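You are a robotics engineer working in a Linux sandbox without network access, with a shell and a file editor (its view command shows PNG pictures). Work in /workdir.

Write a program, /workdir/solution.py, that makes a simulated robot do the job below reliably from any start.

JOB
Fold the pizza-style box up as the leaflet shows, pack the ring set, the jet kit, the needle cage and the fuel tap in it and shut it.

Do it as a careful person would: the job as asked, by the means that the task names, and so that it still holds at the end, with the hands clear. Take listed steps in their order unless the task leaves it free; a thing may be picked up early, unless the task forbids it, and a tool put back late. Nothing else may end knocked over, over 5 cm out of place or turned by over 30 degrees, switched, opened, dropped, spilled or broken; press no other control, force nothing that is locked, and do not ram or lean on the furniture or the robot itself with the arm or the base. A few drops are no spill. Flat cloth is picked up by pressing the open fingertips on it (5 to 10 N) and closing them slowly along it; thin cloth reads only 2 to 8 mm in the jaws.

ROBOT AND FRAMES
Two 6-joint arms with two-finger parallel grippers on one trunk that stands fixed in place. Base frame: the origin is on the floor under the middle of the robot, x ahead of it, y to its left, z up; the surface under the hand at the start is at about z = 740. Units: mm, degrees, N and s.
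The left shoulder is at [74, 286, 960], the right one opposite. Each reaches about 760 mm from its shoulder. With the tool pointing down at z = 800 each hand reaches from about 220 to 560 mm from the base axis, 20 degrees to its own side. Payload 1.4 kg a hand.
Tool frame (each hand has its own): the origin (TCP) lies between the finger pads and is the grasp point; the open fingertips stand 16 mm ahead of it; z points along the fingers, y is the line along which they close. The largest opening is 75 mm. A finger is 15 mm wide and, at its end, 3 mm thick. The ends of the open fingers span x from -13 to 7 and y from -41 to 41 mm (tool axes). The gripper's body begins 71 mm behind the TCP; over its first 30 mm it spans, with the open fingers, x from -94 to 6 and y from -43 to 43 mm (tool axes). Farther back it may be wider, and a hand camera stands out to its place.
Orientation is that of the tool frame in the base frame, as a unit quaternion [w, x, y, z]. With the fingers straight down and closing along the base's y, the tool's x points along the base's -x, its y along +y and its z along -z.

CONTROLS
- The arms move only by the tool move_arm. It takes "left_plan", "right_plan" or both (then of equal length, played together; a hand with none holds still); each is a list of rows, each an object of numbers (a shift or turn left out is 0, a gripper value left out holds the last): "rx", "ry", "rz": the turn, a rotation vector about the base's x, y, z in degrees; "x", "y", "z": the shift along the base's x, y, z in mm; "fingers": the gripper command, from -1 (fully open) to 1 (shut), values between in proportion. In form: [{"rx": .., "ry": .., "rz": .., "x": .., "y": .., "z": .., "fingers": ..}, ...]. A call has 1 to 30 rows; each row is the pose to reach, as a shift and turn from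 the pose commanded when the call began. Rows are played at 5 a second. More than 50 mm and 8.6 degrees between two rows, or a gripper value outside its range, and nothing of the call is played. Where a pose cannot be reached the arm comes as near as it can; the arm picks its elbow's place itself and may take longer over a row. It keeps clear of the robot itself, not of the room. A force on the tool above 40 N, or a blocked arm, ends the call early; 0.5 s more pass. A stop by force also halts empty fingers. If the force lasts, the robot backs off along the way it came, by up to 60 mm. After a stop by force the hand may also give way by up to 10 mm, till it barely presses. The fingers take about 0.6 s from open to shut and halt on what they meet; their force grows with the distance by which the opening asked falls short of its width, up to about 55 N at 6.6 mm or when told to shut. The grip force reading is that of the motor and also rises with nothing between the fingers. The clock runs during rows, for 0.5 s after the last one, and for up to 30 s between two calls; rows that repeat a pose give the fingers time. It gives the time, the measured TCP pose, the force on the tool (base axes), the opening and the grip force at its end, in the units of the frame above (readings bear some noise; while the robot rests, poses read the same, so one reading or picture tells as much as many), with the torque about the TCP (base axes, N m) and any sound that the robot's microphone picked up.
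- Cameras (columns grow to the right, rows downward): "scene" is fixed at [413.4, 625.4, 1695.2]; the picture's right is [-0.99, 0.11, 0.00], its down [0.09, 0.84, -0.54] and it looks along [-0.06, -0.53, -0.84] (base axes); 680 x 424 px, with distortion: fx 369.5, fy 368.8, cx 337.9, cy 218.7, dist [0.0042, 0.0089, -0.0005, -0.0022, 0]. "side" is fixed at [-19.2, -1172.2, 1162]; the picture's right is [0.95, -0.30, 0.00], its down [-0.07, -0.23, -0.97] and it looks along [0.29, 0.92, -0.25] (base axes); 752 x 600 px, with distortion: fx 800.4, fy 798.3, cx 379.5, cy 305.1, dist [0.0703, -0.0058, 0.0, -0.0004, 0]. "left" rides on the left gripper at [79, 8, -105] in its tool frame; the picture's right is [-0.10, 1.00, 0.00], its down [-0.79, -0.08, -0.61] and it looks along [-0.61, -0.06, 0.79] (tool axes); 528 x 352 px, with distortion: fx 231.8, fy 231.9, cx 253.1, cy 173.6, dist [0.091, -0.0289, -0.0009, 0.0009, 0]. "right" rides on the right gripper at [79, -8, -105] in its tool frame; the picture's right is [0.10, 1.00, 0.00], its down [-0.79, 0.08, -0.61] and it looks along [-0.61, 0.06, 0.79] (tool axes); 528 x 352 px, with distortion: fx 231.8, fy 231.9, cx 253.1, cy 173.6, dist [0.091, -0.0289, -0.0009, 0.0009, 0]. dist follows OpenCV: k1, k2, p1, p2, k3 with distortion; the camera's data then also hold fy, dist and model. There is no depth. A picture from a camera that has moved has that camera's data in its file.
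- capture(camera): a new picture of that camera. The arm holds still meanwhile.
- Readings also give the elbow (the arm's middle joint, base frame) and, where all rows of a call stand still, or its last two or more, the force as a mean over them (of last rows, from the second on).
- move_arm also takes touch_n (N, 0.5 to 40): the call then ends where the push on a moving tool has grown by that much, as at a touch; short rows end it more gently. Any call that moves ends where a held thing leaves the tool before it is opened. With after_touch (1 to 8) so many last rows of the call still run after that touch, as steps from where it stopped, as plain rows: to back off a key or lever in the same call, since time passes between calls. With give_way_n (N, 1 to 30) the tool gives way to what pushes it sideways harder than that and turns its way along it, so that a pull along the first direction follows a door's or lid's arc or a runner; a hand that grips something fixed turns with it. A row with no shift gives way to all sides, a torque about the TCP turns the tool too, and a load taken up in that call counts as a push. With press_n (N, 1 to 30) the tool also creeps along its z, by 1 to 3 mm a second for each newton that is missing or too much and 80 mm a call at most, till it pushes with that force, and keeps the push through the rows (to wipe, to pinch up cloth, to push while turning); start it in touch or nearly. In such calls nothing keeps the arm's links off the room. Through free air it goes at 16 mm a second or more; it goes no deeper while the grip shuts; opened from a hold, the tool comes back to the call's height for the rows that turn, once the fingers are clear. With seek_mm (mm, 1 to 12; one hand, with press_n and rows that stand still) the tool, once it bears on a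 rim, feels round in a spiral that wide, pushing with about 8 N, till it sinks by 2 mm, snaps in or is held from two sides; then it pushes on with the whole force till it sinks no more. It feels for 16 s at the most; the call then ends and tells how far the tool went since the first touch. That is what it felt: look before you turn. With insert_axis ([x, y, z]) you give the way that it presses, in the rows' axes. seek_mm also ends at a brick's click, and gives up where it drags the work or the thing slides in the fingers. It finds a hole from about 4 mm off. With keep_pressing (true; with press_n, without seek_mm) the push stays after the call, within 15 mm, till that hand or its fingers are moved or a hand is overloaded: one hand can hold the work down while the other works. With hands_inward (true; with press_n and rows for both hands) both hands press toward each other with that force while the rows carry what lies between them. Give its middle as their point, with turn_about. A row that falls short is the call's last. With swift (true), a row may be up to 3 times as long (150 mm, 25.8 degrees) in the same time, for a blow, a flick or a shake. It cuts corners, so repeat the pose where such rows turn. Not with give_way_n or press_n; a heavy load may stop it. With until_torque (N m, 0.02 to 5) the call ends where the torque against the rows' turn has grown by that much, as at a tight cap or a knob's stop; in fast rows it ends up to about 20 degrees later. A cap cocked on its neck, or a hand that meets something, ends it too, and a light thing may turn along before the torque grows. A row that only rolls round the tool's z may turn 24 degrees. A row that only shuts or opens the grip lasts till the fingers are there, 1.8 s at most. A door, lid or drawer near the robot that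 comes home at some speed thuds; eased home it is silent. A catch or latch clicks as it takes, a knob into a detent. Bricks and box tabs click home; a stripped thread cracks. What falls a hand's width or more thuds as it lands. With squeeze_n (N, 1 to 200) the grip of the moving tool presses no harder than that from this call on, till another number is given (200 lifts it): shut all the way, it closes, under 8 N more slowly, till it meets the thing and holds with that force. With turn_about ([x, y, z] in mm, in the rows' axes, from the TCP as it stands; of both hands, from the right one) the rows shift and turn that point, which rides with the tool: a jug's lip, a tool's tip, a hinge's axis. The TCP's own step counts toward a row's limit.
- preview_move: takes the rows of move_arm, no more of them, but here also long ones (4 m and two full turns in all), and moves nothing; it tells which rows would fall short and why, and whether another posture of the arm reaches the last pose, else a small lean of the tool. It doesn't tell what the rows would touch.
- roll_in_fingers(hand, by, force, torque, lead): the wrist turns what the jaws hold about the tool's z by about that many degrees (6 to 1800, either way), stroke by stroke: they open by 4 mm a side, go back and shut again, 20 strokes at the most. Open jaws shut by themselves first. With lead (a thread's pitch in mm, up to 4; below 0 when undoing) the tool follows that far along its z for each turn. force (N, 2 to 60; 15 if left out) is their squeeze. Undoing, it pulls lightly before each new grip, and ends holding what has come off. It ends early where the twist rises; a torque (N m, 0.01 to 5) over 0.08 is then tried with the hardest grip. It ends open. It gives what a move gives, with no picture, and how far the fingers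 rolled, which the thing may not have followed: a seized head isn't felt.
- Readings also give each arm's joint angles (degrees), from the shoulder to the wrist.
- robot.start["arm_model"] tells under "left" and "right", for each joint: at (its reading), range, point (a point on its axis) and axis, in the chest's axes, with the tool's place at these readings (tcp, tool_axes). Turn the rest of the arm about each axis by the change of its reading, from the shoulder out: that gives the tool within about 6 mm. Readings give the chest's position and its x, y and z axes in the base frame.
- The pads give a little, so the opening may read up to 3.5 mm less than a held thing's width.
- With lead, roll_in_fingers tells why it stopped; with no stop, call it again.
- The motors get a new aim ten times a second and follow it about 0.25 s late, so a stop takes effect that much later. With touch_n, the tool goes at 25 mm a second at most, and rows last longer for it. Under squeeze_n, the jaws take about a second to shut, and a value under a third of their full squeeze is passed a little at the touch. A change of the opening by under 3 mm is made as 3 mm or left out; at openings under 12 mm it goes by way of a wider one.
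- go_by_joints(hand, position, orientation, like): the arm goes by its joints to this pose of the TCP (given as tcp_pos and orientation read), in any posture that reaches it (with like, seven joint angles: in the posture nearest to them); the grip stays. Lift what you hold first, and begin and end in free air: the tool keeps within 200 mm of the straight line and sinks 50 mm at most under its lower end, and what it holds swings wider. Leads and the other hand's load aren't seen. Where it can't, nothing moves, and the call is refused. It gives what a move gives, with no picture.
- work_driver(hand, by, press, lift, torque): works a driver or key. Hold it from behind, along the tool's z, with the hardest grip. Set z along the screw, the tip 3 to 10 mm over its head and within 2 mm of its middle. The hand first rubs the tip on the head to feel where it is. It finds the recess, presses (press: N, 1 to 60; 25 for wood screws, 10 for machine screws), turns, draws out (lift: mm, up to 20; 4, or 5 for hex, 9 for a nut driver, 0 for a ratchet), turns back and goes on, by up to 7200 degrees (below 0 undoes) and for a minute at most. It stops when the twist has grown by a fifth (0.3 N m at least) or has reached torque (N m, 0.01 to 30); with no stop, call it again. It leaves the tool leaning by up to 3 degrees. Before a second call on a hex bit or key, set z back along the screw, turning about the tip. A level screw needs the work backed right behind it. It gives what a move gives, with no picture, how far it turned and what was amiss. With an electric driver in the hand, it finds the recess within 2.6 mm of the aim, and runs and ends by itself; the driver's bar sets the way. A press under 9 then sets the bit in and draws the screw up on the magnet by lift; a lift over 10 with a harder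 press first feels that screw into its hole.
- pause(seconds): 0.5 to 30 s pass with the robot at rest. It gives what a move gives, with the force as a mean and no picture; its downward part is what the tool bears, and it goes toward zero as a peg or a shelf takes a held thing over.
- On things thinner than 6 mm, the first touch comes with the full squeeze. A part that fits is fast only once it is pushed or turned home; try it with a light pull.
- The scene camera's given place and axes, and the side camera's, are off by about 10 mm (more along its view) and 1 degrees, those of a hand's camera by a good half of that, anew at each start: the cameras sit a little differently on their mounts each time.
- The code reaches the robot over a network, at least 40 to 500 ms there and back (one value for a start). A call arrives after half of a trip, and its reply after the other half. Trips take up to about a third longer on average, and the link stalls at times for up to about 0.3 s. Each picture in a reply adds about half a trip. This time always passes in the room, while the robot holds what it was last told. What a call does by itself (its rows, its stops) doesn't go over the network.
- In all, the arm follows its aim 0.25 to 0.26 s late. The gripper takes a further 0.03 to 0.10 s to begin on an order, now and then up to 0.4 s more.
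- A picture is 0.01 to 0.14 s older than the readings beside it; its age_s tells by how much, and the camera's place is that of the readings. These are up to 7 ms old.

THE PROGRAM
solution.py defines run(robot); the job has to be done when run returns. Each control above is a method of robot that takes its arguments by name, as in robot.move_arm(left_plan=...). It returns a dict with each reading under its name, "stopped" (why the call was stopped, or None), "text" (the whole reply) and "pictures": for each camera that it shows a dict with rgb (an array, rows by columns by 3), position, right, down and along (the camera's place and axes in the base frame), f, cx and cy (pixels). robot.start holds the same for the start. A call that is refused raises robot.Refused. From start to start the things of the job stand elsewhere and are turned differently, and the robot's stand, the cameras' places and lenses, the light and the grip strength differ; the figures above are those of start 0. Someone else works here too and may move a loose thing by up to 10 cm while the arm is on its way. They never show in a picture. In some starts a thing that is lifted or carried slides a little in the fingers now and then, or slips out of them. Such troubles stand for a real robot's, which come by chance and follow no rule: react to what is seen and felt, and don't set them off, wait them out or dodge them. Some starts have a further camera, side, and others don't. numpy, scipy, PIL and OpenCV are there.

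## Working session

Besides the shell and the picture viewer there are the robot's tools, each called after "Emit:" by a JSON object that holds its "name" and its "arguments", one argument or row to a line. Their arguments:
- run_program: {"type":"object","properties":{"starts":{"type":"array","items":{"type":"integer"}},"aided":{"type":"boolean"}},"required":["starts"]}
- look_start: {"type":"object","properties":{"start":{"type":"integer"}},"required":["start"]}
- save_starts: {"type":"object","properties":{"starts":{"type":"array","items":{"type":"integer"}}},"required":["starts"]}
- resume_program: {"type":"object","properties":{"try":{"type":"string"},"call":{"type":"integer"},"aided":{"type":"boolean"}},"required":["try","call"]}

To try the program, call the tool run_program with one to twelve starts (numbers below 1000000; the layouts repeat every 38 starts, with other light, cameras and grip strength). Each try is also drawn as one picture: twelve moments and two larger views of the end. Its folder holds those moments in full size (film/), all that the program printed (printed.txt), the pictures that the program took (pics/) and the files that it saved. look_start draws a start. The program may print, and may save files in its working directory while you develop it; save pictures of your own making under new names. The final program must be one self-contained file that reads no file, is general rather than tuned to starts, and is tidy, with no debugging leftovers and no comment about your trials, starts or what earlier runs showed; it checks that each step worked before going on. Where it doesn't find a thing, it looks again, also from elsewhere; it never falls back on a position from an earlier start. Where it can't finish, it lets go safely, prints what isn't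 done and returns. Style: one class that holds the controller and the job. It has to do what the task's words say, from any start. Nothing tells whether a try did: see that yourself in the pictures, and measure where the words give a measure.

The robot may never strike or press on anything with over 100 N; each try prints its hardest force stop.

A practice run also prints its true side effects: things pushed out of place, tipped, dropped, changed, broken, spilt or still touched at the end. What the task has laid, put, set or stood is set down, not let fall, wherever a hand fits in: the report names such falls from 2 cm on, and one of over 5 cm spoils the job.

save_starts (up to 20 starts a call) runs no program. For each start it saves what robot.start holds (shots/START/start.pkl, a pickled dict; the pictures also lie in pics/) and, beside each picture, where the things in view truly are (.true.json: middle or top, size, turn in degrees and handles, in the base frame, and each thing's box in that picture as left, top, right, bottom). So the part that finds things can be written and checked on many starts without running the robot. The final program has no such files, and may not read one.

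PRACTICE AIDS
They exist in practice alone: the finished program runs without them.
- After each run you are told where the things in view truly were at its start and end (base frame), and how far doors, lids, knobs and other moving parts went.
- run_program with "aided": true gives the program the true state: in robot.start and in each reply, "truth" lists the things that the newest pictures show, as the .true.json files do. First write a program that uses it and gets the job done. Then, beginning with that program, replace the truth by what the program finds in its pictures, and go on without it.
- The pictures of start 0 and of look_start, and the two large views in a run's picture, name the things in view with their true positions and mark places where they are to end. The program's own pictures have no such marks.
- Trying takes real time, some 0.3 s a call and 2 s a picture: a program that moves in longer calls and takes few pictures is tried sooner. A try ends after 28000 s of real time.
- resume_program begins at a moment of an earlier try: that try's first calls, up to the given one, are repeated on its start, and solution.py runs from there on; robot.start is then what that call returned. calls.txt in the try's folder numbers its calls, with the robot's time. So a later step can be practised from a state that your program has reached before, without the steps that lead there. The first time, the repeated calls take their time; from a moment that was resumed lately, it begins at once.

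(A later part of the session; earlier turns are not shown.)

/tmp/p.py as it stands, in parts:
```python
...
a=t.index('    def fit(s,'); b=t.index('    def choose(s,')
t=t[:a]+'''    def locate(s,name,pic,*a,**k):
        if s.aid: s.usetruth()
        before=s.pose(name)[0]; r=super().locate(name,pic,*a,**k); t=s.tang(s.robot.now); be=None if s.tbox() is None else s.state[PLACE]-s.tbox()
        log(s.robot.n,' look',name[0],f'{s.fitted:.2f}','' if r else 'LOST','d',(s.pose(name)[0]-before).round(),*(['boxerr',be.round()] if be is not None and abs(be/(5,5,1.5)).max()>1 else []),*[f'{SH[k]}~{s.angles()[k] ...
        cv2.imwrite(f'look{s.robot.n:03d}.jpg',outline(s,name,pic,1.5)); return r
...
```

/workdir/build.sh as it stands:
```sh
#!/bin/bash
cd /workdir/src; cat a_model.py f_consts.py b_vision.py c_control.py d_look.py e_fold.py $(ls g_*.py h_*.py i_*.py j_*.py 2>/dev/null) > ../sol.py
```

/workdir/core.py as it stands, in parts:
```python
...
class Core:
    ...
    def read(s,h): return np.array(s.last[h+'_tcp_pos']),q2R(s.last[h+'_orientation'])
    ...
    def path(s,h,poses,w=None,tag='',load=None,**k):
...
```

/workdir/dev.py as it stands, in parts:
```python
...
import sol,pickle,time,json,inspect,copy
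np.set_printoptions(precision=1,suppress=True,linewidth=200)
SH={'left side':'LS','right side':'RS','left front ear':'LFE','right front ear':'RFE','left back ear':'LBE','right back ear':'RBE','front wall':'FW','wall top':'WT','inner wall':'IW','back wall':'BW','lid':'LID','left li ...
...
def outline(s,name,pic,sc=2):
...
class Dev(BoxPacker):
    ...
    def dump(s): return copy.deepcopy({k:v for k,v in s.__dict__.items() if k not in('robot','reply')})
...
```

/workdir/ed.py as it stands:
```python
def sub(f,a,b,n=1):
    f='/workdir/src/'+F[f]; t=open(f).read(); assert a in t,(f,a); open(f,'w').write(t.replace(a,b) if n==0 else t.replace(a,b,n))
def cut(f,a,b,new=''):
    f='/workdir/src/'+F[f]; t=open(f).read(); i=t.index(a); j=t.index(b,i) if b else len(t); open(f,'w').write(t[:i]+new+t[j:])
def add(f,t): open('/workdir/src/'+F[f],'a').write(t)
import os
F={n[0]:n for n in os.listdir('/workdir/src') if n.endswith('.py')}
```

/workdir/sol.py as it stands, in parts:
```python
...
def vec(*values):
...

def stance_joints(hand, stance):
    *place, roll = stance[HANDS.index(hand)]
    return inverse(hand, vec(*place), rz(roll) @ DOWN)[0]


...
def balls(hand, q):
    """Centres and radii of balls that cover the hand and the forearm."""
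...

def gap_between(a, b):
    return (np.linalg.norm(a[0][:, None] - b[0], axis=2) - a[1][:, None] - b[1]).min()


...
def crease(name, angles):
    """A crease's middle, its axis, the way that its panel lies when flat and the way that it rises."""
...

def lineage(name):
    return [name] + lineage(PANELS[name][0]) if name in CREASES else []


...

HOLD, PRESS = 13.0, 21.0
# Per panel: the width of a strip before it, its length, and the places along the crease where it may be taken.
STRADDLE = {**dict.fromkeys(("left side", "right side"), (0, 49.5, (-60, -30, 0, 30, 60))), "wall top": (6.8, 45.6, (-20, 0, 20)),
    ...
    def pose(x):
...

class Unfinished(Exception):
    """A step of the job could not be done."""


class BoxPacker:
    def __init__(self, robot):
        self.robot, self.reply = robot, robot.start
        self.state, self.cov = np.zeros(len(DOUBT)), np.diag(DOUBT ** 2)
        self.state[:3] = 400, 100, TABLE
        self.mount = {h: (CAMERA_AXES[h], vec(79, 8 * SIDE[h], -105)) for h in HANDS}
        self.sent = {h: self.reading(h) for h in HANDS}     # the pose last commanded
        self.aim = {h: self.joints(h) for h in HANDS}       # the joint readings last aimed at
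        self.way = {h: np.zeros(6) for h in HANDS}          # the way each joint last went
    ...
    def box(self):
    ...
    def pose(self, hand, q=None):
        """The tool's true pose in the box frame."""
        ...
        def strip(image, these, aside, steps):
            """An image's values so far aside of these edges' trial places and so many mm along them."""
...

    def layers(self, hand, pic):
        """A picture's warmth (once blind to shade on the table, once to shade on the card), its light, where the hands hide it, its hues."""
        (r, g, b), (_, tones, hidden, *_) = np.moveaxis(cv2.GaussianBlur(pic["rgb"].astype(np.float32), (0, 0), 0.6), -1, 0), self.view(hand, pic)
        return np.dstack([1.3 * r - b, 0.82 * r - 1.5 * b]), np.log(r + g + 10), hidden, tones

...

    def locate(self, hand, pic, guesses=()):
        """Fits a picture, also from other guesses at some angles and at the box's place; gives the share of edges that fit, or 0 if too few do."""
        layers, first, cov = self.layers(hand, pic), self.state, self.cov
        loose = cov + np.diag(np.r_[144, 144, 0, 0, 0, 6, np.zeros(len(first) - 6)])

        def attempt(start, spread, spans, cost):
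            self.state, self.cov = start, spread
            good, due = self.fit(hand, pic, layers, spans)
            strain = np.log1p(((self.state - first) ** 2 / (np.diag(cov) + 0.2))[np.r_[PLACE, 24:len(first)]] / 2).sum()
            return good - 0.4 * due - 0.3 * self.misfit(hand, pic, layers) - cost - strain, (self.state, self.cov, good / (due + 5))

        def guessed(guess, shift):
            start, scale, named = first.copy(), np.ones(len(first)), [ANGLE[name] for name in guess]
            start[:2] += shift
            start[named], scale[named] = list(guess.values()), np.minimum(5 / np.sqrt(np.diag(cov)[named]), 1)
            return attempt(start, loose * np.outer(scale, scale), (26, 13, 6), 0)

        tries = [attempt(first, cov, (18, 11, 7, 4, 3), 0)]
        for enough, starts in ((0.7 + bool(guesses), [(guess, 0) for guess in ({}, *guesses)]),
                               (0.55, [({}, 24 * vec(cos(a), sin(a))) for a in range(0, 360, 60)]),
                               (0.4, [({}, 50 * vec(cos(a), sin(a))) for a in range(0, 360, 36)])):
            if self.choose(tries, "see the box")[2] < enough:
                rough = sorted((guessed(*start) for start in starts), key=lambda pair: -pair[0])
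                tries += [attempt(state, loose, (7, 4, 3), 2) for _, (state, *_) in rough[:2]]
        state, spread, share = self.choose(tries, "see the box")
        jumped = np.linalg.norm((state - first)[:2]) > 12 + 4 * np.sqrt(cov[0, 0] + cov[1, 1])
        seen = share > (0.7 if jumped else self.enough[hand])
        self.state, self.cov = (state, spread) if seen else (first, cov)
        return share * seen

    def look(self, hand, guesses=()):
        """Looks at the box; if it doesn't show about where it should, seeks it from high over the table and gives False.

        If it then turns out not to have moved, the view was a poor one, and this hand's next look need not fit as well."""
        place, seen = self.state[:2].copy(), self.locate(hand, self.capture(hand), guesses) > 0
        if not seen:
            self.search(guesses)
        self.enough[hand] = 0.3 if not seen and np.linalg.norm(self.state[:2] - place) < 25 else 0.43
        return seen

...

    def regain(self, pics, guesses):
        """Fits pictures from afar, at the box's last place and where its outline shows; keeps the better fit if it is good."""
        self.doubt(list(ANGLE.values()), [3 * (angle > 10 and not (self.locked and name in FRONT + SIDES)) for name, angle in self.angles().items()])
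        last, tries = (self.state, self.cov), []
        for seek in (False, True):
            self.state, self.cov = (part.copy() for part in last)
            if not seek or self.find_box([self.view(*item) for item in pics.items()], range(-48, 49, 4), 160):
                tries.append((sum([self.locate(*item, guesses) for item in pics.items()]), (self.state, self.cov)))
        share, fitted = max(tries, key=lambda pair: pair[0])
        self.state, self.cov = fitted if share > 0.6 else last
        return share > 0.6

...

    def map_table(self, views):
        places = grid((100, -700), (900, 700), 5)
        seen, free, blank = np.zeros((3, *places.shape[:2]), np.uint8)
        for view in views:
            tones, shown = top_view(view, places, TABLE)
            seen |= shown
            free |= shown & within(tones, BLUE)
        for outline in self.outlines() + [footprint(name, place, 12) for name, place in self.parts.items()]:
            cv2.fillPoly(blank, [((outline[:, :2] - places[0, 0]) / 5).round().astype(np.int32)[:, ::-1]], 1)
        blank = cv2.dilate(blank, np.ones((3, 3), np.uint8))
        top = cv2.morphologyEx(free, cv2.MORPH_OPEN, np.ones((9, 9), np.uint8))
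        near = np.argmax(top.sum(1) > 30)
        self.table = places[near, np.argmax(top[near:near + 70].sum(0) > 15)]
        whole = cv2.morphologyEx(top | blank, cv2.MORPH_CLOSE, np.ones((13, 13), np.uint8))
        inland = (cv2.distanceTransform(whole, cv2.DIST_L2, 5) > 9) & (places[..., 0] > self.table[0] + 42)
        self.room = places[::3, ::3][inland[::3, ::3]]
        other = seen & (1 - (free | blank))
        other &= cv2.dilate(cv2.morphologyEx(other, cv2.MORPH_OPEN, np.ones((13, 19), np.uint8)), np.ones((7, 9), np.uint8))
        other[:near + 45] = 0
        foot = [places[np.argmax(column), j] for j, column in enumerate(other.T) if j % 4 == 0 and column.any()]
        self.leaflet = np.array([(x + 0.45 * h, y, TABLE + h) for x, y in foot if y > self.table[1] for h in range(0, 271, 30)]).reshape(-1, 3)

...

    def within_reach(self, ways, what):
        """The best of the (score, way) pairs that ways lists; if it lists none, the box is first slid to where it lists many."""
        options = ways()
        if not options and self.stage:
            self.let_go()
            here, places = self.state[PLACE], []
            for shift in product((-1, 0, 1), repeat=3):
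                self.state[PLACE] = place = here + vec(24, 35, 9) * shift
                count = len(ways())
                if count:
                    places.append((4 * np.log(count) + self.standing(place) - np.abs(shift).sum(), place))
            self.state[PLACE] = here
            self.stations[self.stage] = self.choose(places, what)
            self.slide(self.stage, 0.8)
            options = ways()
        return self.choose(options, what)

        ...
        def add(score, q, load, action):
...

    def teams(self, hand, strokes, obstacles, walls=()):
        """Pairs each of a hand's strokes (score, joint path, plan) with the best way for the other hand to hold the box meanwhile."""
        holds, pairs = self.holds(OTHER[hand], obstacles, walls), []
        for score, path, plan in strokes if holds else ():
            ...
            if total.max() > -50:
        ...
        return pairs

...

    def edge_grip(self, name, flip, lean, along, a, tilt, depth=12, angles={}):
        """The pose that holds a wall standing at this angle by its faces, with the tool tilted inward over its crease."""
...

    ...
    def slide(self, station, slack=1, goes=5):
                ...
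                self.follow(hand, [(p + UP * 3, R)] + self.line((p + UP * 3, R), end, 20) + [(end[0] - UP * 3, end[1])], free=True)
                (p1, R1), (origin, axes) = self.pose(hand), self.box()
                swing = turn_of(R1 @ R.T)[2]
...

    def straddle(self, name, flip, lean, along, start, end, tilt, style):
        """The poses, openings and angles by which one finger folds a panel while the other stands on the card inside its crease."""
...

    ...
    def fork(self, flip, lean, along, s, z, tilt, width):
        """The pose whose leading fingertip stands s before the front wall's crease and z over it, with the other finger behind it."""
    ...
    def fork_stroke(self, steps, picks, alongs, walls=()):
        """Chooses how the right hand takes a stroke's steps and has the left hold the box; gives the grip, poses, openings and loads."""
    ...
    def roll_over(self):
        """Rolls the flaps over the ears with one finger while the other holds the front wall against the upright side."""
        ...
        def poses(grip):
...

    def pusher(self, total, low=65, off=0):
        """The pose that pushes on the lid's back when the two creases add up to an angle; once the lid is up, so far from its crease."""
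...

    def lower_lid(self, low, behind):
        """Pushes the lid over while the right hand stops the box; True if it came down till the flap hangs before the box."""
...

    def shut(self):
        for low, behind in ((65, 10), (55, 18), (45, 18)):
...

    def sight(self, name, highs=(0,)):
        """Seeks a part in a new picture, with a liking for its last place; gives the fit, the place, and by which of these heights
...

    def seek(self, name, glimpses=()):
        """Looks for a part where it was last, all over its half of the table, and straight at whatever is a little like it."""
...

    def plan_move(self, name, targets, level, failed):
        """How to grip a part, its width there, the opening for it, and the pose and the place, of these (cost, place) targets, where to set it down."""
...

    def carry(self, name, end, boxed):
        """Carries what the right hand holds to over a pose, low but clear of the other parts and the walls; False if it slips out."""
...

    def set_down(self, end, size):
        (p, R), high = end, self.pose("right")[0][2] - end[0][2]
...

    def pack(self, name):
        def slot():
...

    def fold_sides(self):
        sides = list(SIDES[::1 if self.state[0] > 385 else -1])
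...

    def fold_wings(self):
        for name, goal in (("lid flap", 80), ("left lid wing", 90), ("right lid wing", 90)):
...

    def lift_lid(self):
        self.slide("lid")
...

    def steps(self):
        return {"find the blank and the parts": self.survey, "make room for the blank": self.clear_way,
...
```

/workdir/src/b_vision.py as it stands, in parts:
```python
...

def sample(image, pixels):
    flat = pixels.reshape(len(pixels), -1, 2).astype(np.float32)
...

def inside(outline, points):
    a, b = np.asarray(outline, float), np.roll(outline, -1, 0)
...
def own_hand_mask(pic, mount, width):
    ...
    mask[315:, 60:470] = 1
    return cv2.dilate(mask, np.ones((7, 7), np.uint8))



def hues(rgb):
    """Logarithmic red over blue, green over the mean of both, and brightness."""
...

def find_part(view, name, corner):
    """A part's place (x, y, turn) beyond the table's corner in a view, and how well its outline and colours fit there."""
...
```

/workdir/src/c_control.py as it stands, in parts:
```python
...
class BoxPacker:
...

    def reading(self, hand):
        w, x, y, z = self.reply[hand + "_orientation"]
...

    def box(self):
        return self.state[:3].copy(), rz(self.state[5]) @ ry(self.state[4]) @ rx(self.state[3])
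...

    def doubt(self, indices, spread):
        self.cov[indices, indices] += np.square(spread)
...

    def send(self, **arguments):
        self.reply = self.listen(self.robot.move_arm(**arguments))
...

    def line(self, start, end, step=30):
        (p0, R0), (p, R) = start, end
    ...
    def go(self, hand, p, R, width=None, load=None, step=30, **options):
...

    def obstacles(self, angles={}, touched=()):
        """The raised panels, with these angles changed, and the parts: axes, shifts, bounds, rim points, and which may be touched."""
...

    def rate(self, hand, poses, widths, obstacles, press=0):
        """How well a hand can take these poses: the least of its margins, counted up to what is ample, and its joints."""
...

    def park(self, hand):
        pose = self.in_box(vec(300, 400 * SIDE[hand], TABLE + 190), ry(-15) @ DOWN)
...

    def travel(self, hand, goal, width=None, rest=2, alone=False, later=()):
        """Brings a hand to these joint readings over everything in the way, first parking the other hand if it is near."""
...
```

```bash
cd /workdir; cat src/g_front.py; grep -n Unfinished *.py | grep -v "^sol" | cut -c1-100
```

```text
    def fork(self, flip, lean, along, s, z, tilt, width):
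        """The pose whose leading fingertip stands s before the front wall's crease and z over it, with the other finger behind it."""
        middle, axis, out, up = crease("front wall", {})
        closing, pointing = flip * (up * sin(tilt) - out * cos(tilt)), -out * sin(tilt) - up * cos(tilt)
        R = np.c_[np.cross(closing, pointing), closing, pointing] @ ry(lean)
        tip = fingertip(R, pointing) * (1, 0, 1) + (0, flip * width / 2, 0)
        return (middle + axis * along + out * s + up * z - R @ tip, R), tip

    def lip(self, reach):
        """How far before the front wall's crease and how high a place on the inner wall lies."""
        wall, top, inner = np.cumsum([self.angles()[name] for name in FRONT[:3]])
        return sum(length * vec(cos(a), sin(a)) for length, a in ((49, wall), (6.8, top), (reach, inner)))

    def fork_stroke(self, steps, picks, alongs, walls=()):
        """Chooses how the right hand takes a stroke's steps and has the left hold the box; gives the grip, poses, openings and loads."""
        def pose(grip, steeper, s, z, tilt, width, *_):
            return self.fork(*grip, s, z, min(tilt, 52 - steeper), width)

        def ways():
            obstacles, strokes = [self.obstacles({"front wall": wall, "inner wall": inner}, FRONT) for _, wall, inner in picks], []
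            for flip, lean, along, steeper in product((-1, 1), (-15, 0, 15), alongs, (0, 8)):
                grip, picked = (flip, lean, flip * along), [steps[i] for i, *_ in picks]
                score, path = self.rate("right", [pose(grip, steeper, *step)[0] for step in picked], [step[3] for step in picked], obstacles)
                heel, room = self.solve("right", *self.fork(flip, HEEL_LEAN, flip * along, -9, 16, 0, 10)[0]) if walls else (path[0], 10)
                if min(score, room) > 0:
                    cost = abs(lean) / 3 + abs(along - alongs[0]) / 10 + steeper
                    strokes.append((min(score, 8) + min(room, 10) - cost, path + [heel], (grip, steeper)))
            return self.teams("right", strokes, obstacles[-1:], walls)

        hold, plan = self.within_reach(ways, "reach the front wall with both hands")
        poses, tips = zip(*(pose(*plan, *step) for step in steps))
        p, R = poses[0][0] - poses[0][1][:, 2] * 25, poses[0][1]
        if hold() and self.approach("right", p + UP * 60 * (p[2] < 45), R, steps[0][3]):
            if p[2] < 45:
                self.go("right", p, R, step=20, free=True)
            return plan[0], poses, [step[3] for step in steps], [np.r_[0, step[4:], tip] for step, tip in zip(steps, tips)]

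    def fold_front(self, goes=8):
        """Raises the front wall, lays its flaps over the ears and presses them down till their tabs click."""
        for go in range(goes + 1):
            if self.locked:
                return
            if go == goes:
                raise Unfinished("lock the front wall")
            if self.angles()["front wall"] < 38:
                for ear in ("right front ear", "left front ear"):
                    self.turn_ear(ear, 68, 104)
                if self.lip(45)[1] < 16:
                    self.fold_flat("wall top", 28, "front")
                self.slide("front", 1.5)
                self.raise_front()
            else:
                self.slide("front", 2.5)
                self.roll_over()

    def raise_front(self):
        """Wedges the shut fingers under the front wall's flaps and on under the wall, and pushes it upright."""
        edge = max(self.lip(48)[0], 62)
        steps = [(s, 5.5, 52, 0, 0, 0) for s in (edge + 14, edge + 3, (edge + 56) / 2)] + [(58, 7, 52, 0, 1.5, 0.5)]
        steps += [(r * cos(a) + 2 * sin(a), r * sin(a), 52, 0, f * sin(a + 25), f * cos(a + 25)) for r, a, f in (
            (52, 15, 2), (47, 28, 2.5), (44, 42, 3), (42, 56, 3), (41, 69, 3.5), (40, 81, 4), (40, 91, 4.5))]
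        stroke = self.fork_stroke(steps, ((0, 0, 25), (5, 35, 30), (-1, 90, 30)), (0, 25, -25, 50, -50))
        if stroke:
            grip, poses, widths, loads = stroke
            self.steer("right", poses, widths, loads, (1, 4, 7, 9))
            back = [self.fork(*grip, s, z, 48, 0)[0] for s, z in ((16, 37), (30, 30), (48, 26), (75, 36), (95, 60), (90, 90))]
            self.follow("right", back, load=np.zeros(6), free=True)
            self.doubt(PLACE, (4, 4, 1.5))
            for name, angle, spread in (("front wall", 46, 10), ("wall top", 3, 3), ("inner wall", max(25, self.angles()["inner wall"]), 8)):
                self.expect(name, angle, spread)
            for name in SIDES + FRONT[3:]:
                self.expect(name, self.angles()[name] - 3 * (name in SIDES), 5)
            self.look("right", [{"front wall": a} for a in (0, 15, 30)])

    def roll_over(self):
        """Rolls the flaps over the ears with one finger while the other holds the front wall against the upright side."""
        s, z = self.lip(32)
        steps = [(max(s, 25) + 22, z, 52, 44, 0, 0), (max(s, 15), z, 52, 44, 1, 0), (max(s, 15) / 2 - 3, (z + 74) / 2, 52, 44, 2, 0),
                 (-10, 75, 52, 44, 3, -1), (-25, 74, 52, 44, 4, -2), (-29, 62, 40, 40, 2, -4), (-29, 48, 25, 34, 0.5, -5),
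                 (-26, 34, 10, 29, -0.5, -6), (-22, 20, 0, 25, 0, -6)]
        picks = (0, 50, 30), (4, 90, 60), (-1, 90, 150)
        if self.angles()["front wall"] > 75:
            steps, picks = [(-22, z, 0, 30, 0, 0) for z in np.linspace(45, 20, 9)], picks[-1:]
        stroke = self.fork_stroke(steps, picks, (56, 48, 62), SIDES[:1])
        if not stroke:
            return
        hand, (grip, poses, widths, loads) = "right", stroke
        self.steer(hand, poses[:6], widths[:6], loads[:6], (2, 4, 5))
        for extra in (0, 0, 0, 1, 2, 3, 4, 5, 6, 7):
            harder = [load - np.r_[UP * extra, 0, 0, 0] for load in loads[6:7] + loads[6:]]
            whole = self.follow(hand, poses[6:7] + poses[6:], widths[6:7] + widths[6:], harder, rest=2)
            whole = whole or any(self.follow(hand, poses[-1:] * 2, widths[-1], loads[-1], rest=2) for _ in range(3))
            if self.pose(hand)[0][2] < (59 if whole else 63) and self.seat_front(hand, grip, poses[-1]):
                break
            self.go(hand, *poses[5], widths[5], np.zeros(6), rest=2)
        p, R = self.fork(*grip, -10 if self.locked else -22, 22, 0, 30)[0]
        self.insist(hand, (vec(*p[:2], max(p[2], self.pose(hand)[0][2])), R), 34 if self.locked else 68)
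        self.insist(hand, (p + UP * 70, R))
        self.doubt(PLACE, (4, 4, 1.5))
        for name, angles in (("front wall", (53, 89.5)), ("wall top", (12, 88)), ("inner wall", (65, 91.5)), ("left front ear", (86, 90)),
                             ("right front ear", (80, 90)), ("left side", (90 if self.holder else 80, 89)), ("right side", (78, 89))):
            self.expect(name, angles[self.locked], 0.7 if self.locked else 8)
        caught = dict(zip(FRONT + SIDES, (90, 71, 108, 90, 90, 88, 88)))
        self.look(hand, [] if self.locked else [caught] + [dict(zip(FRONT, angles)) for angles in ((60, 40, 75), (48, 5, 40), (88, 20, 120))])

    def seat_front(self, hand, grip, start):
        """Presses the doubled wall down with the gripper's body while the fingers knead it, till its tabs click.

        False if the wall turns out not to be between the fingers."""
        end = self.fork(grip[0], HEEL_LEAN, grip[2], -9, 16, -2, 10)[0]
        self.follow(hand, self.line(start, (end[0] + UP * 10, end[1]), 30), [24, 21, 18, 16], np.zeros(6), free=True)
        self.follow(hand, [end] * 3, 16, np.zeros(6))
        if self.pose(hand)[0][2] > 55:
            return False
        for force, width in ((10, 16), (10, 14), (17, 14)):
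            self.bear(hand, end, force, width)
        self.let_go()
        self.bear(hand, end, 27, 11)
        for force in (27, 27, 29, 29, 29):
            home = self.locked
            self.bear(hand, end, force, 6)
            self.bear(hand, end, force, 11)
            if home:
                break
        self.follow(hand, [end] * 4, 30, [np.r_[-UP * f, HEEL] for f in (20, 15, 7, 0)])
        return True

    def bear(self, hand, pose, force, width):
        """Leans the gripper's body on the front wall, harder in small steps, and then sets the fingers."""
        for _ in range(6):
            now = -self.load[hand][2]
            forces = now + min(force - now, 7) * vec(0.4, 0.8, 1)
            self.follow(hand, [pose] * 3, width if now > force - 7.1 else None, [np.r_[-UP * f, HEEL] for f in forces], rest=2)
            if -self.load[hand][2] > force - 0.1:
                return
dev.py:87:        except Unfinished as e: log('FAIL',f.__name__,e)
sim.py:25:        except Unfinished as e:
x.py:13:    except Unfinished as e: log('END FAIL',e)
```

```bash
cd /workdir; cp -r src src_old2; python3 - <<'E'
from ed import *
import re
cut('c','class Unfinished(Exception):','class BoxPacker:','')
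for f in 'cdeghij':
    p='/workdir/src/'+F[f]; t=open(p).read(); open(p,'w').write(t.replace('Unfinished','RuntimeError'))
t=open('dev.py').read().replace('np.set_printoptions(','Unfinished=RuntimeError\nnp.set_printoptions(',1); open('dev.py','w').write(t)
sub('e','(p1, R1), (origin, axes) = self.pose(hand), self.box()','(p1, R1), axes = self.pose(hand), self.box()[1]')
E
./build.sh; python3 - <<'E'
import ast
src=open('sol.py').read(); L=src.split('\n')
for w in (110,120,125,130,140): print(w,sum(len(l)>w for l in L))
T=ast.parse(src)
print([n.name for n in ast.walk(T) if isinstance(n,ast.FunctionDef) and not ast.get_docstring(n) and n.col_offset<=4])
names=[n.name for n in ast.walk(T) if isinstance(n,ast.FunctionDef)]
import re
print('unused',[n for n in names if len(re.findall(r'\b'+n+r'\b',src))<2])
print([n.id for a in T.body if isinstance(a,ast.Assign) for n in ast.walk(a.targets[0]) if isinstance(n,ast.Name) and len(re.findall(r'\b'+n.id+r'\b',src))<2])
for i,l in enumerate(L):
    if len(l)>120 and ('"""' in l or '#' in l): print(i,l)
E
```

```text
110 218
120 129
125 85
130 64
140 19
['vec', 'unit', 'sin', 'cos', 'atan', 'rx', 'ry', 'rz', 'turn_of', 'stance_joints', 'gap_between', 'mirrored', 'symmetric', 'lineage', 'sample', 'inside', 'within', 'run', 'pose', 'seen', '__init__', 'reading', 'joints', 'width', 'box', 'angles', 'doubt', 'send', 'line', 'go', 'park', 'capture', 'map_table', 'shut', 'set_down', 'pack', 'fold_sides', 'turn_front_ears', 'turn_back_ears', 'fold_wings', 'lift_lid', 'pack_parts', 'steps']
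unused ['__init__']
[]
235 HEEL, HEEL_LEAN = vec(-94, 0, -62), 24     # the edge of the gripper's body that presses on the front wall, and the lean that takes
237 SURE, LIKELY, FAINT = 0.68, 0.44, 0.22     # the fits from which a part counts as found, as worth reaching for, and as worth a look
243 # Ways to lift a flat panel: the inner fingertip's distance from the crease, the tool's tilt, its push inward, and where the load lies.
437     """A part's place (x, y, turn) beyond the table's corner in a view, and how well its outline and colours fit there."""
494         self.stage, self.stations = None, {}                # the station that the box is at, and the stations that had to be shifted
677         """The raised panels, with these angles changed, and the parts: axes, shifts, bounds, rim points, and which may be touched."""
705         """How well a hand can take these poses: the least of its margins, counted up to what is ample, and its joints."""
745         """Brings a hand to these joint readings over everything in the way, first parking the other hand if it is near."""
860         """A picture's warmth (once blind to shade on the table, once to shade on the card), its light, where the hands hide it, its hues."""
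895         """Fits a picture, also from other guesses at some angles and at the box's place; gives the share of edges that fit, or 0 if too few do."""
925         """Looks at the box; if it doesn't show about where it should, seeks it from high over the table and gives False.
927         If it then turns out not to have moved, the view was a poor one, and this hand's next look need not fit as well."""
945         """Fits pictures from afar, at the box's last place and where its outline shows; keeps the better fit if it is good."""
1068         """The best of the (score, way) pairs that ways lists; if it lists none, the box is first slid to where it lists many."""
1118         """Pairs each of a hand's strokes (score, joint path, plan) with the best way for the other hand to hold the box meanwhile."""
1174         """The pose that holds a wall standing at this angle by its faces, with the tool tilted inward over its crease."""
1291         """The poses, openings and angles by which one finger folds a panel while the other stands on the card inside its crease."""
1405         """The pose whose leading fingertip stands s before the front wall's crease and z over it, with the other finger behind it."""
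1418         """Chooses how the right hand takes a stroke's steps and has the left hold the box; gives the grip, poses, openings and loads."""
1479         """Rolls the flaps over the ears with one finger while the other holds the front wall against the upright side."""
1575         """The pose that pushes on the lid's back when the two creases add up to an angle; once the lid is up, so far from its crease."""
1610         """Pushes the lid over while the right hand stops the box; True if it came down till the flap hangs before the box."""
1669         """Seeks a part in a new picture, with a liking for its last place; gives the fit, the place, and by which of these heights
1679         """Looks for a part where it was last, all over its half of the table, and straight at whatever is a little like it."""
1702         """How to grip a part, its width there, the opening for it, and the pose and the place, of these (cost, place) targets, where to set it down."""
1785         """Carries what the right hand holds to over a pose, low but clear of the other parts and the walls; False if it slips out."""
```

```bash
cd /workdir; python3 - <<'E'
from ed import *
def doc(f,sig,text,ind=8):
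    p='/workdir/src/'+F[f]; t=open(p).read(); i=t.index(sig); j=t.index('\n',i)+1
    if t[j:].lstrip().startswith('"""'):
        k=t.index('"""',t.index('"""',j)+3)+4
    else: k=j
    open(p,'w').write(t[:j]+' '*ind+'"""'+text.replace('\n\n','\n\n'+' '*ind).replace('|','\n'+' '*ind)+'"""\n'+t[k:])
sub('f','''HOLD, PRESS = 13.0, 21.0
''','''
# ---------------------------------------------------------------- the work

HOLD, PRESS = 13.0, 21.0                    # the pushes that hold the box still, and the card down beside a crease
''')
sub('f','''HEEL, HEEL_LEAN = vec(-94, 0, -62), 24     # the edge of the gripper's body that presses on the front wall, and the lean that takes

SURE, LIKELY, FAINT = 0.68, 0.44, 0.22     # the fits from which a part counts as found, as worth reaching for, and as worth a look
''','''# The edge of the gripper's body that presses on the front wall, and the lean that this takes.
HEEL, HEEL_LEAN = vec(-94, 0, -62), 24
# The fits from which a part counts as found, as worth reaching for, and as worth a look.
SURE, LIKELY, FAINT = 0.68, 0.44, 0.22
''')
sub('f',"# Ways to lift a flat panel: the inner fingertip's distance from the crease, the tool's tilt, its push inward, and where the load lies.","# Ways to lift a flat panel: the inner fingertip's distance from the crease, the tool's tilt, its push inward,\n# and where the load lies.")
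sub('c','''        self.stage, self.stations = None, {}                # the station that the box is at, and the stations that had to be shifted
''','''        self.stage = None                                   # the station that the box is at
        self.stations = {}                                  # the stations that had to be shifted
''')
doc('b','def find_part(',"A part's place (x, y, turn) beyond the table's corner in a view, and how well it fits there.",4)
doc('b','def sample(',"An image's values at pixels that need not be whole.",4)
doc('b','def inside(',"Which of the points lie within an outline.",4)
doc('a','def stance_joints(',"A hand's joint angles in one of the stances for looking at the table.",4)
doc('a','def gap_between(',"The least room between two sets of balls.",4)
doc('a','def lineage(',"A panel and those that it hangs on, short of the floor.",4)
doc('c','def reading(',"The tool's pose as the robot reads it.")
doc('c','def box(',"The box frame's origin and axes in the base frame.")
doc('c','def doubt(',"Makes some of the estimates less certain.")
doc('c','def send(',"Moves the arms and keeps the reply.")
doc('c','def line(',"Poses on the straight way between two poses.")
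doc('c','def go(',"Moves one hand straight to a pose in the box frame.")
doc('c','def park(',"Takes a hand up and out to its own side.")
doc('c','def obstacles(',"The raised panels, with these angles changed, and the parts.\n\nGives their axes, shifts, bounds and rim points, and which of them may be touched.")
doc('c','def rate(',"How well a hand can take these poses (the least of its margins, up to what is ample), and its joint path.")
doc('c','def travel(',"Brings a hand to these joint readings over all that is in the way; parks the other hand if that is near.")
doc('d','def layers(',"A picture's warmth, its light, where the hands hide it, and its hues.\n\nThe warmth comes twice: blind to shade on the table, and blind to shade on the card.")
doc('d','def locate(',"Fits a picture, also from other guesses at some angles and at the box's place.\n\nGives the share of edges that fit, or 0 if too few do.")
doc('d','def look(',"Looks at the box; if it isn't about where it should be, seeks it from high over the table and gives False.\n\nIf it then turns out not to have moved, the view was poor, and this hand's next look need not fit as well.")
doc('d','def regain(',"Fits pictures from afar, at the box's last place and where its outline shows; keeps a fit that is good.")
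doc('d','def map_table(',"Finds the table's edges, the room on it, and the leaflet that stands behind the blank.")
doc('e','def within_reach(',"The best of the (score, way) pairs that ways lists; with none, the box is first slid to where it has many.")
doc('e','def teams(',"Pairs each of a hand's strokes (score, joint path, plan) with the other hand's best hold on the box.")
doc('e','def edge_grip(',"The pose that holds a wall, standing at an angle, by its faces, with the tool tilted over its crease.")
doc('e','def straddle(',"The poses, openings and angles by which one finger folds a panel while the other stands inside its crease.")
doc('g','def fork(',"The pose with the leading fingertip s before the front wall's crease and z over it, and that tip's corner.")
doc('g','def fork_stroke(',"Chooses how the right hand takes a stroke's steps, and has the left one hold the box.\n\nGives the grip, poses, openings and loads, or None if the hands could not get into place.")
doc('g','def roll_over(',"Rolls the flaps over the ears with one finger while the other holds the front wall upright.")
doc('h','def pusher(',"The pose that pushes on the lid's back when its two creases add up to an angle.\n\nOnce the lid is up, it pushes so low, counted from the lid's crease.")
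doc('h','def lower_lid(',"Pushes the lid over while the right hand stops the box; True if the flap came down before the front wall.")
doc('h','def shut(',"Lowers the lid and tucks its flap in, till the box is seen to be shut.")
doc('i','def sight(',"Seeks a part in a new picture, with a liking for its last place.\n\nGives the fit, the place, and by which of these heights the hand is higher than it reads, going by the part's size.".replace("reads, going by the part's size","reads"))
doc('i','def seek(',"Looks for a part where it was last, all over its half of the table, and at whatever is a little like it.")
doc('i','def plan_move(',"Plans a part's move to one of these (cost, place) targets, or gives None.\n\nA plan is the grip, the part's width in it, the opening for it, and the pose and the place to set it down at.")
doc('i','def carry(',"Carries a part to over a pose, low but clear of the other parts and the walls; False if it slips out.")
doc('i','def set_down(',"Lowers a part till it stands, lets go of it and lifts the hand.")
doc('i','def pack(',"Puts a part in its place in the box, by way of a better place on the table if need be.")
doc('j','def fold_sides(',"Folds both sides up, and each once more if it has sagged meanwhile.")
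doc('j','def fold_wings(',"Creases the lid's flap and wings while the lid still lies on the table.")
doc('j','def lift_lid(',"Breaks the back wall's crease, so that the wall and the lid stay well off the table.")
doc('j','def steps(',"The job's steps, in their order, under their names.")
sub('b','np.uint8))\n\n\n\ndef hues','np.uint8))\n\n\ndef hues')
E
cat > wrap.py <<'E'
"""wraps long lines of a python file (stdin -> stdout)"""
import ast,io,sys,tokenize
W=120
def names(n): return {x.id for x in ast.walk(n) if isinstance(x,ast.Name)}
def split_assignments(src):
    L=src.split('\n')
    for n in sorted((n for n in ast.walk(ast.parse(src)) if isinstance(n,ast.Assign)),key=lambda n:-n.lineno):
        t,v=n.targets[0],n.value
        if len(n.targets)>1 or n.lineno!=n.end_lineno or len(L[n.lineno-1])<=W or '#' in L[n.lineno-1]: continue
        if not(isinstance(t,ast.Tuple) and isinstance(v,ast.Tuple) and len(t.elts)==len(v.elts)): continue
        if any(isinstance(x,(ast.Attribute,ast.Subscript)) for x in ast.walk(t)) or any(isinstance(x,ast.Starred) for x in t.elts+v.elts): continue
        if any(names(a)&names(b) for i,a in enumerate(t.elts) for b in v.elts[i+1:]): continue
        seg=lambda x:ast.get_source_segment(src,x); ind=' '*n.col_offset
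        def text(P):
            if len(P)==1:
                a=seg(P[0][0]); return ind+(a[1:-1] if isinstance(P[0][0],ast.Tuple) else a)+' = '+seg(P[0][1])
            return ind+', '.join(seg(a) for a,_ in P)+' = '+', '.join(seg(b) for _,b in P)
        out,cur=[],[]
        for pair in zip(t.elts,v.elts):
            if cur and len(text(cur+[pair]))>105: out.append(text(cur)); cur=[]
            cur.append(pair)
        L[n.lineno-1:n.lineno]=out+[text(cur)]
    return '\n'.join(L)
def wrap(src):
    skip=set()
    while True:
        L=src.split('\n'); i=next((i for i,l in enumerate(L) if len(l)>W and l not in skip),None)
        if i is None: return src,skip
        stack,C,prev=[],[],None
        for tok in tokenize.generate_tokens(io.StringIO(src).readline):
            if tok.start[0]>i+1: break
            if tok.start[0]==i+1 and stack and prev and prev.end[0]==i+1 and tok.type not in(tokenize.NL,tokenize.NEWLINE,tokenize.COMMENT):
                spaced=L[i][tok.end[1]:tok.end[1]+1]==' ' and prev.end[1]<tok.start[1]
                kind=0 if tok.string=='for' else 1 if prev.string==',' and not stack[-1][1] else 1.2 if tok.string in('if','else','or','and') else 2 if spaced and tok.string in('+','-','|','&') else 2.6 if spaced and tok.string in('*','@','/') else None
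                if kind is not None:
                    col=stack[-1][0]; a,b=L[i][:tok.start[1]].rstrip(),' '*col+L[i][tok.start[1]:]
                    if len(a)<=W and len(b)<len(L[i])-3 and tok.string not in ')]}':
                        C.append((len(stack)*3+kind+8*(len(b)>W)+(W-len(a))/60+1.5*(len(b.strip())<12),a,b))
            if tok.type==tokenize.OP and tok.string in '([{': stack.append([tok.end[1],False])
            elif tok.type==tokenize.OP and tok.string in ')]}': stack.pop()
            elif stack and tok.string=='for': stack[-1][1]=True
            elif stack and tok.string=='in': stack[-1][1]=False
            prev=tok
        if not C: skip.add(L[i]); continue
        L[i:i+1]=min(C)[1:]; src='\n'.join(L)
if __name__=='__main__':
    a=split_assignments(sys.stdin.read()); b,skip=wrap(a); assert ast.dump(ast.parse(a))==ast.dump(ast.parse(b))
    sys.stdout.write(b)
    for l in skip: print('LONG',l,file=sys.stderr)
E
cat > build.sh <<'E'
#!/bin/bash
cd /workdir/src; cat a_model.py f_consts.py b_vision.py c_control.py d_look.py e_fold.py g_*.py h_*.py i_*.py j_*.py > ../raw.txt
python3 ../wrap.py < ../raw.txt > ../sol.py
E
time ./build.sh; wc -l sol.py; diff raw.txt sol.py | grep '^>' | cut -c3- | head -330
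```

```text
2094 sol.py
BODY = np.array([[(-75, -420, 780), (160, 420, 853)], [(-20, 240, 853), (140, 360, 1000)],
                 [(-20, -360, 853), (140, -240, 1000)]], float)
HOUSING = np.array([[(-94, -45, -101), (6, 45, -71)], [(62, -30, -135), (102, 30, -95)],
                    [(-76, -32, -175), (-12, 32, -101)],
    bend = np.degrees(np.arccos(np.clip((a * a + b * b - UPPER_ARM ** 2 - FOREARM ** 2) / (2 * UPPER_ARM * FOREARM), -1,
                                        1)))
STRADDLE = {**dict.fromkeys(("left side", "right side"), (0, 49.5, (-60, -30, 0, 30, 60))),
            "wall top": (6.8, 45.6, (-20, 0, 20)),
            "lid flap": (0, 41, (-35, 0, 35)),
            **dict.fromkeys(("left lid wing", "right lid wing"), (0, 41, (-30, 0, 30)))}
SPOTS = ((320, -340), (240, -430), (205, -290), (480, -380), (620, -220), (470, -140), (310, -140),
         (230, -150), (400, 20))
STATIONS = {"front": ((365, -55, 10), (445, -145, -6)), "back": ((380, 85, -6), (445, 140, 1)),
            "lid": ((380, 10, -8), (445, 0, -8)),
CAMERA_AXES = {h: turn(turn_of(np.array([[-0.098 * s, 0.995, 0], [-0.786, -0.077 * s, -0.613],
                                         [-0.61, -0.06 * s, 0.79]]).T))
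BLUE, BROWN = ((-0.16, -0.05, -0.6), (0.13, 0.05, 0.45)), ((0.55, -0.03, -1), (1.1, 0.11, 0.7))
WHITE = ((0.2, -0.06, 0.25), (0.56, 0.08, 9))
FINGER_OUTLINE = np.array([(6, 23, -48.5), (6, 20, -40), (6, 15.8, -30.4), (6, 10.7, -18.3), (6, 7.8, -11),
                           (6, 6.1, -3.2),
    grid = [np.r_[CAMERA_AXES[hand] @ d, 0, 0, 0]
            for d in product(*[np.arange(-12, 13, step) for step in (1.5, 1.5, 4)])]
    shapes = [np.vstack([(6, 24, -70), FINGER_OUTLINE, (-58, 0, -40), (6, 0, -70)]) * (1, s, 1) + (0, s * width / 2, 0)
              for s in (-1, 1)]
    return cv2.filter2D(field.astype(np.float32), -1, mask.astype(np.float32), anchor=(0, 0),
                        borderType=cv2.BORDER_CONSTANT)
    shown = (np.hypot(local[..., 0], local[..., 1]) < 1.55
             * local[..., 2]) & within(u, (1, vec(*hidden.shape[::-1]) - 2))
        inner = (0.4 + 0.1 * own + 0.5 * shaded - 1.4 * plain) * shown
        outer = (1.0 * plain - 0.5 * own - 0.5 * shaded) * shown
            _, score, _, (j, i) = cv2.minMaxLoc(score * np.minimum(overlap(marked, mask) / 50, 1)
                                                * (middles > corner + 5).all(-1))
DOUBT = np.r_[30, 30, 0.3, 0.05, 0.05, 8, np.tile([1.2, 1.5, 1.5, 2.5, 2.5, 2.5, 2, 2, 2], 2),
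              np.full(len(CREASES), 0.2)]
            n = 1 + int(max(max(np.linalg.norm(shift) / 49, np.linalg.norm(rot) / 8.5)
                            for _, _, shift, rot in moves.values()))
                    row = dict(zip(("x", "y", "z", "rx", "ry", "rz"),
                                   np.r_[step[h][0] - p0, turn_of(step[h][1] @ R0.T)].tolist()))
            self.doubt(ERRORS[h][:6], np.sqrt(0.003 * moved + 0.0001 * moved ** 2)
                       + np.minimum(moved, 0.3) * vec(2, 2, 2, 4, 4, 4) / 10)
                shift, R = self.in_box(vec(*place[:2], TABLE), rz(place[2]))
                corner = vec(*PARTS[name][0]) * (0.5, 0.5, 1)
        *columns, rims = zip(*blocks,
                             (np.eye(3), np.zeros(3), LOW[0] - 99 * UP, HIGH[0] - 99 * UP, False, -99 * UP[None]))
        for gap, z, touch in ((gaps, own[:, 2], touched[:, None]),
                              (hand_distance(rims, width) - CARD / 2, rims[:, 2], rim_touched)):
            room = min(room, (gap + np.where(touch, np.interp(z, (-45, -15), (3, 25)),
                                             np.interp(z, (-30, 10), (-4, 0)))).min())
        near = np.linalg.norm(self.pose(hand, goal)[0] - self.pose(hand)[0]) < 80 and abs(goal
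                                                                                          - self.aim[hand]).max() < 30
        return R @ self.mount[hand][0], p + R @ self.mount[hand][1], [*zip(axes, places),
                                                                      *((a, None) for a in np.eye(3))]
            for lump in (points[:48], points[48:],
                         *(np.vstack([a + cube, b + cube]) for a, b in zip(places[1:4], places[2:5]))):
                    cv2.fillConvexPoly(mask,
                                       cv2.convexHull(project(pic, lump, R, c).clip(-3000, 3000).astype(np.int32)), 1)
        outward = np.cross(way, Rs[:, :, 2])
        points = np.einsum("nij,nj->ni", Rs, np.insert(EDGE_AT, 2, CARD / 2, 1)) + ts
        due = (depth[:, 2] > 20) & (np.hypot(depth[:, 0], depth[:, 1]) < 1.5
                                    * depth[:, 2]) & within(u, (3, vec(*mask.shape[::-1]) - 4))
        Rs, way, outward, points, u, panel, kind = (a[due]
                                                    for a in (Rs, way, outward, points, u, EDGE_PANEL, EDGE_KIND))
        from_above = ((c - points) * Rs[:, :, 2]).sum(1) > 0
        cut_shows = (((c - points) * outward).sum(1) > 0) & (kind != GROOVE)
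        hits, shares = cast(axes, shifts, c,
                            np.vstack([points + near + outward * (cut_shows - 0.5 - 1.5 * (kind == GROOVE))[:, None],
                                                        points + far
                                       + outward * np.maximum(2.5, 2 / np.maximum(scale, 0.1))[:, None]]))
            values[step] = abs((strip(light, step, -1, (-3, -1, 1, 3))
                                - strip(light, step, 1, (-3, -1, 1, 3))).mean(2)) / 0.11
            sides, middle = (np.mean([strip(light, groove, s * np.maximum(3 * scale, 2), (-4, -2, 0, 2, 4))
                                      for s in ss], (0, 3)) for ss in ((-1, 1), (-0.3, 0, 0.3)))
            inner, middle, outer = (strip(light, dashed, s * (0.8 * thick + 1) - thick, range(-6, 7))
                                    for s in (-1, 0, 1))
            values[dashed] += (np.clip(np.minimum(inner, outer) - middle, 0, 1).mean(2)
                               + abs(middle[..., 2:] - middle[..., :-2]).mean(2)) / 0.135
        trust = np.select([rim | dashed, step, groove],
                          [1, 0.5, 0.3]) * ((1 - shares[:len(u)]) * np.linalg.norm(points - c, axis=1) < 0.8)
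        u = project(pic, points, R, c)
        ground = c + (points - c) * ((TABLE - c[2]) / np.minimum(points[:, 2:] - c[2], -0.01))
        r, g, b = np.moveaxis(cv2.GaussianBlur(pic["rgb"].astype(np.float32), (0, 0), 0.6), -1, 0)
        _, tones, hidden, *_ = self.view(hand, pic)
                slope = np.stack([((project(pic, points + e / 10, R, c) - u) * normal).sum(1) * 10 for e in np.eye(3)],
                                 1)
                    J[:, 24 + i] = CARRIED_BY[panel, i] * effect(axes[i + 1] @ (*axis, 0),
                                                                 axes[i + 1] @ (*middle, CARD / 2) + shifts[i + 1])
                self.state = self.state - np.linalg.solve(information,
                                                          J.T @ (weight * miss) + prior @ (self.state - before))
            return good - 0.4 * due - 0.3 * self.misfit(hand, pic, layers) - cost - strain, (self.state, self.cov,
                                                                                             good / (due + 5))
        self.doubt(list(ANGLE.values()), [3 * (angle > 10 and not (self.locked and name in FRONT + SIDES))
                                          for name, angle in self.angles().items()])
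                sightings = {name: max((find_part(view, name, self.table) for view in views), key=lambda s: s[1])
                             for name in PARTS}
        other &= cv2.dilate(cv2.morphologyEx(other, cv2.MORPH_OPEN, np.ones((13, 19), np.uint8)),
                            np.ones((7, 9), np.uint8))
        self.leaflet = np.array([(x + 0.45 * h, y, TABLE + h) for x, y in foot if y > self.table[1]
                                 for h in range(0, 271, 30)]).reshape(-1, 3)
                found.append((score,
                              *(np.concatenate(part)
                                for part in zip(balls(hand, q), balls(hand, q + self.give(hand, q, load)))), action))
                score, path = self.rate(hand, [self.edge_grip(wall, *grip, 92, 6 * (not self.locked))], 30,
                                        near + obstacles, 8)
                add(score / 2 - abs(grip[1]) / 15, path[0], vec(0, 0, -8, 0, 0, 0),
                    partial(self.hold_wall, hand, wall, grip))
                add(score / 2 - cost - abs(spot[1]) / 40, path[0], np.r_[-UP * HOLD, tip],
                    partial(self.hold_down, hand, vec(*spot), R))
        heights = np.arange(height - 6, 0, -5)
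        forces = [*np.arange(0, min(force, 4), 1.3), *np.arange(4, force, 4), force]
        return middle + axis * along + (out * cos(a) + up * sin(a)) * (STRADDLE.get(name, (0, 49))[1]
                                                                       - depth) - R @ tip, R
                score, path = self.rate(hand, [self.ear_grip(name, flip, slope if a == start else 87, a, lean)
                                               for a in picks], 3, obstacles)
            hold, (flip, lean, end, path) = self.within_reach(partial(self.ear_ways, hand, name, ends),
                                                              f"reach the {name}")
            self.follow(hand, [self.ear_grip(name, flip, 89, a, lean)
                               for a in np.linspace(end, rest, 2 + int(abs(end - rest) / 8))[1:]])
            self.follow(hand, [(p + UP * z, R) for z in (0, 0, 0, 15, 35, 55)], [0, 26], np.zeros(6), free=True,
                        squeeze_n=200)
                obstacles = [self.obstacles({}, [n for n in NAMES if name in lineage(n)]),
                             self.obstacles(dict.fromkeys(CREASES, 0))]
                            cost = abs(grip[1]) / 8 + abs(grip[2] - 25) / 30 + abs(path[0]
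                                                                                   - self.aim[hand]).max() / 30 + tilt
                self.follow(hand, [(p + UP * 3, R)] + self.line((p + UP * 3, R), end, 20) + [(end[0] - UP * 3, end[1])],
                            free=True)
            return vec(strip * cos(b) + reach * cos(a) + 1.5 * sin(a),
                       strip * sin(b) + reach * sin(a) - 1.5 * cos(a) - 1.5)
                phi = min(phi - np.degrees(np.arcsin(min(1, overlap / np.linalg.norm(at)))),
                          first + a - start) if a < 90 else tilt
            if max(self.angles()[side]
                   for side in SIDES) > 55 and (start < 55 or name not in SIDES or self.state[0] < 345):
            if np.linalg.norm(self.pose(hand)[0] - p
                              - UP * 20) > 55 or start < 12 or np.linalg.norm(turn_of(self.pose(hand)[1] @ R.T)) > 8:
                if not self.approach(hand, p + UP * (16 + 40 * sin(start)), R, widths[0],
                                     [self.solve(hand, *poses[-1])[0]]):
            down, loads = self.lead_in(hand, *self.landing(poses[0], tip
                                                           + (0, flip * (widths[0] / 7 if flat else 30), 0), 16, 16))
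                self.follow(hand, down + [poses[1]] * 2, [widths[0]] * len(down) + [widths[1] - 2],
                            loads + [loads[-1] + inward], rest=0)
                first = [np.r_[-UP * PRESS, tip + (0, flip * widths[1] * y, 0)] + inward
                         for y in (style[3] if flat else (0.45, 0.45))]
                self.follow(hand, [poses[1]] * len(first) + poses[2:], 0, first + [load + inward for load in press[1:]],
                            rest=0, squeeze_n=16)
                self.follow(hand, down + poses[1:2] + poses[1:],
                            [OPEN] * len(down) + [w - 2 for w in widths[1:2] * 2 + widths[1:]],
            if self.follow(hand, back + [lifted] + self.line(lifted, goal, 40),
                           [width + 1, width + 4, *opening[1:] + 3],
            obstacles = [self.obstacles({"front wall": wall, "inner wall": inner}, FRONT) for _, wall, inner in picks]
            strokes = []
                score, path = self.rate("right", [pose(grip, steeper, *step)[0] for step in picked],
                                        [step[3] for step in picked], obstacles)
                heel, room = self.solve("right", *self.fork(flip, HEEL_LEAN, flip * along, -9, 16, 0,
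                                                            10)[0]) if walls else (path[0], 10)
            return plan[0], poses, [step[3] for step in steps], [np.r_[0, step[4:], tip]
                                                                 for step, tip in zip(steps, tips)]
            back = [self.fork(*grip, s, z, 48, 0)[0]
                    for s, z in ((16, 37), (30, 30), (48, 26), (75, 36), (95, 60), (90, 90))]
            for name, angle, spread in (("front wall", 46, 10), ("wall top", 3, 3),
                                        ("inner wall", max(25, self.angles()["inner wall"]), 8)):
        steps = [(max(s, 25) + 22, z, 52, 44, 0, 0), (max(s, 15), z, 52, 44, 1, 0),
                 (max(s, 15) / 2 - 3, (z + 74) / 2, 52, 44, 2, 0),
                 (-10, 75, 52, 44, 3, -1), (-25, 74, 52, 44, 4, -2), (-29, 62, 40, 40, 2, -4),
                 (-29, 48, 25, 34, 0.5, -5),
        for name, angles in (("front wall", (53, 89.5)), ("wall top", (12, 88)), ("inner wall", (65, 91.5)),
                             ("left front ear", (86, 90)),
                             ("right front ear", (80, 90)), ("left side", (90 if self.holder else 80, 89)),
                             ("right side", (78, 89))):
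        self.look(hand, [] if self.locked
                  else [caught] + [dict(zip(FRONT, angles)) for angles in ((60, 40, 75), (48, 5, 40), (88, 20, 120))])
            self.follow(hand, [pose] * 3, width if now > force - 7.1 else None,
                        [np.r_[-UP * f, HEEL] for f in forces], rest=2)
            return [self.edge_grip("lid flap", *grip, f, f - 90, 16, {"back wall": wall, "lid": lid})
                    for wall, lid, f in steps]
            obstacles = [self.obstacles(dict(zip(("back wall", "lid", "lid flap"), step)), ["lid flap", "lid"])
                         for step in steps[::6]]
            scores = {grip: self.rate(hand, poses(grip)[::6], 20, obstacles)[0]
                      for grip in product((-1, 1), range(-30, 31, 15), (0,))}
        self.follow("left",
                    [self.pusher(a, low) for a in np.linspace(110, 18, 11)] + [(p, R), (p + (0, 45, 5), R)], free=True)
        self.follow("right",
                    [self.pointer(vec(0, y, z), tilt, 0)
                     for y, z, tilt in ((-105, 42, 45), (-115, 55, 37), (-115, 62, 30), (-110, 62, 25))], free=True)
        self.follow("right", [self.pointer(vec(0, -70 - z, 53 + z), 20, 0) for z in (0, 0, 10, 30, 60)],
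                    load=np.zeros(6))
        self.follow("left", [(p + vec(0, 0.4 + z / 200, 1) * z, R) for z in (0, 5, 15, 30, 60, 95, 130)],
                    load=np.zeros(6), rest=3)
        (length, width, _), obstacles, options = PARTS[name][0], [self.obstacles({}, [name])], []
        floor = CARD * self.packed(name)
            for opening, skew in product((OPEN, size + 14)[:1 + (size < 58)],
                                         (0, -12, 12, -24, 24)[:1 if size > 62 else 5]):
                    score = min(score, 8) - (OPEN - opening) / 2 - sum(8 for grip in failed if abs(grip[0] - way) < 45
                                                                       and grip[1] == lean)
                        total = score + min(room,
                                            6) - cost - abs(lean - 10) / 10 - abs(skew) / 5 - (size
                                                                                               - width) / 3 - short / 4
            plan, before = self.plan_move(name, targets(), level, failed), self.parts[name]
            floor = CARD * self.packed(name)
        others = [self.in_box(vec(*place[:2], TABLE), DOWN)[0][:2]
                  for other, place in self.parts.items() if other != name]
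        ahead, aside = (self.leaflet[self.leaflet[:, 2] == TABLE, :2] - place[:2]
                        - (rim @ rz(place[2]).T)[:, None, :2]).T
            depths.append(np.minimum(200 - abs(local[..., 0]),
                                     local[..., 1] + np.interp(abs(local[..., 0]), (130, 200), (310, 215))))
        places = places[(cdist(places, np.reshape(others, (-1, 2))).min(1, initial=99) > 76)
                        & (cdist(places, self.leaflet[:, :2]).min(1, initial=99) > 70)]
        return [(costs[i], vec(*places[i], atan(places[i, 1] + 300, places[i, 0] - 60)))
                for i in np.argsort(costs)[:40]]
            return np.maximum(self.in_way(places) + 10,
                              0) / 2 + abs(np.linalg.norm(places - (60, -300), axis=1) - 300) / 60 + places[:, 1] / 100
real	0m1.619s
user	0m1.590s
sys	0m0.028s
```

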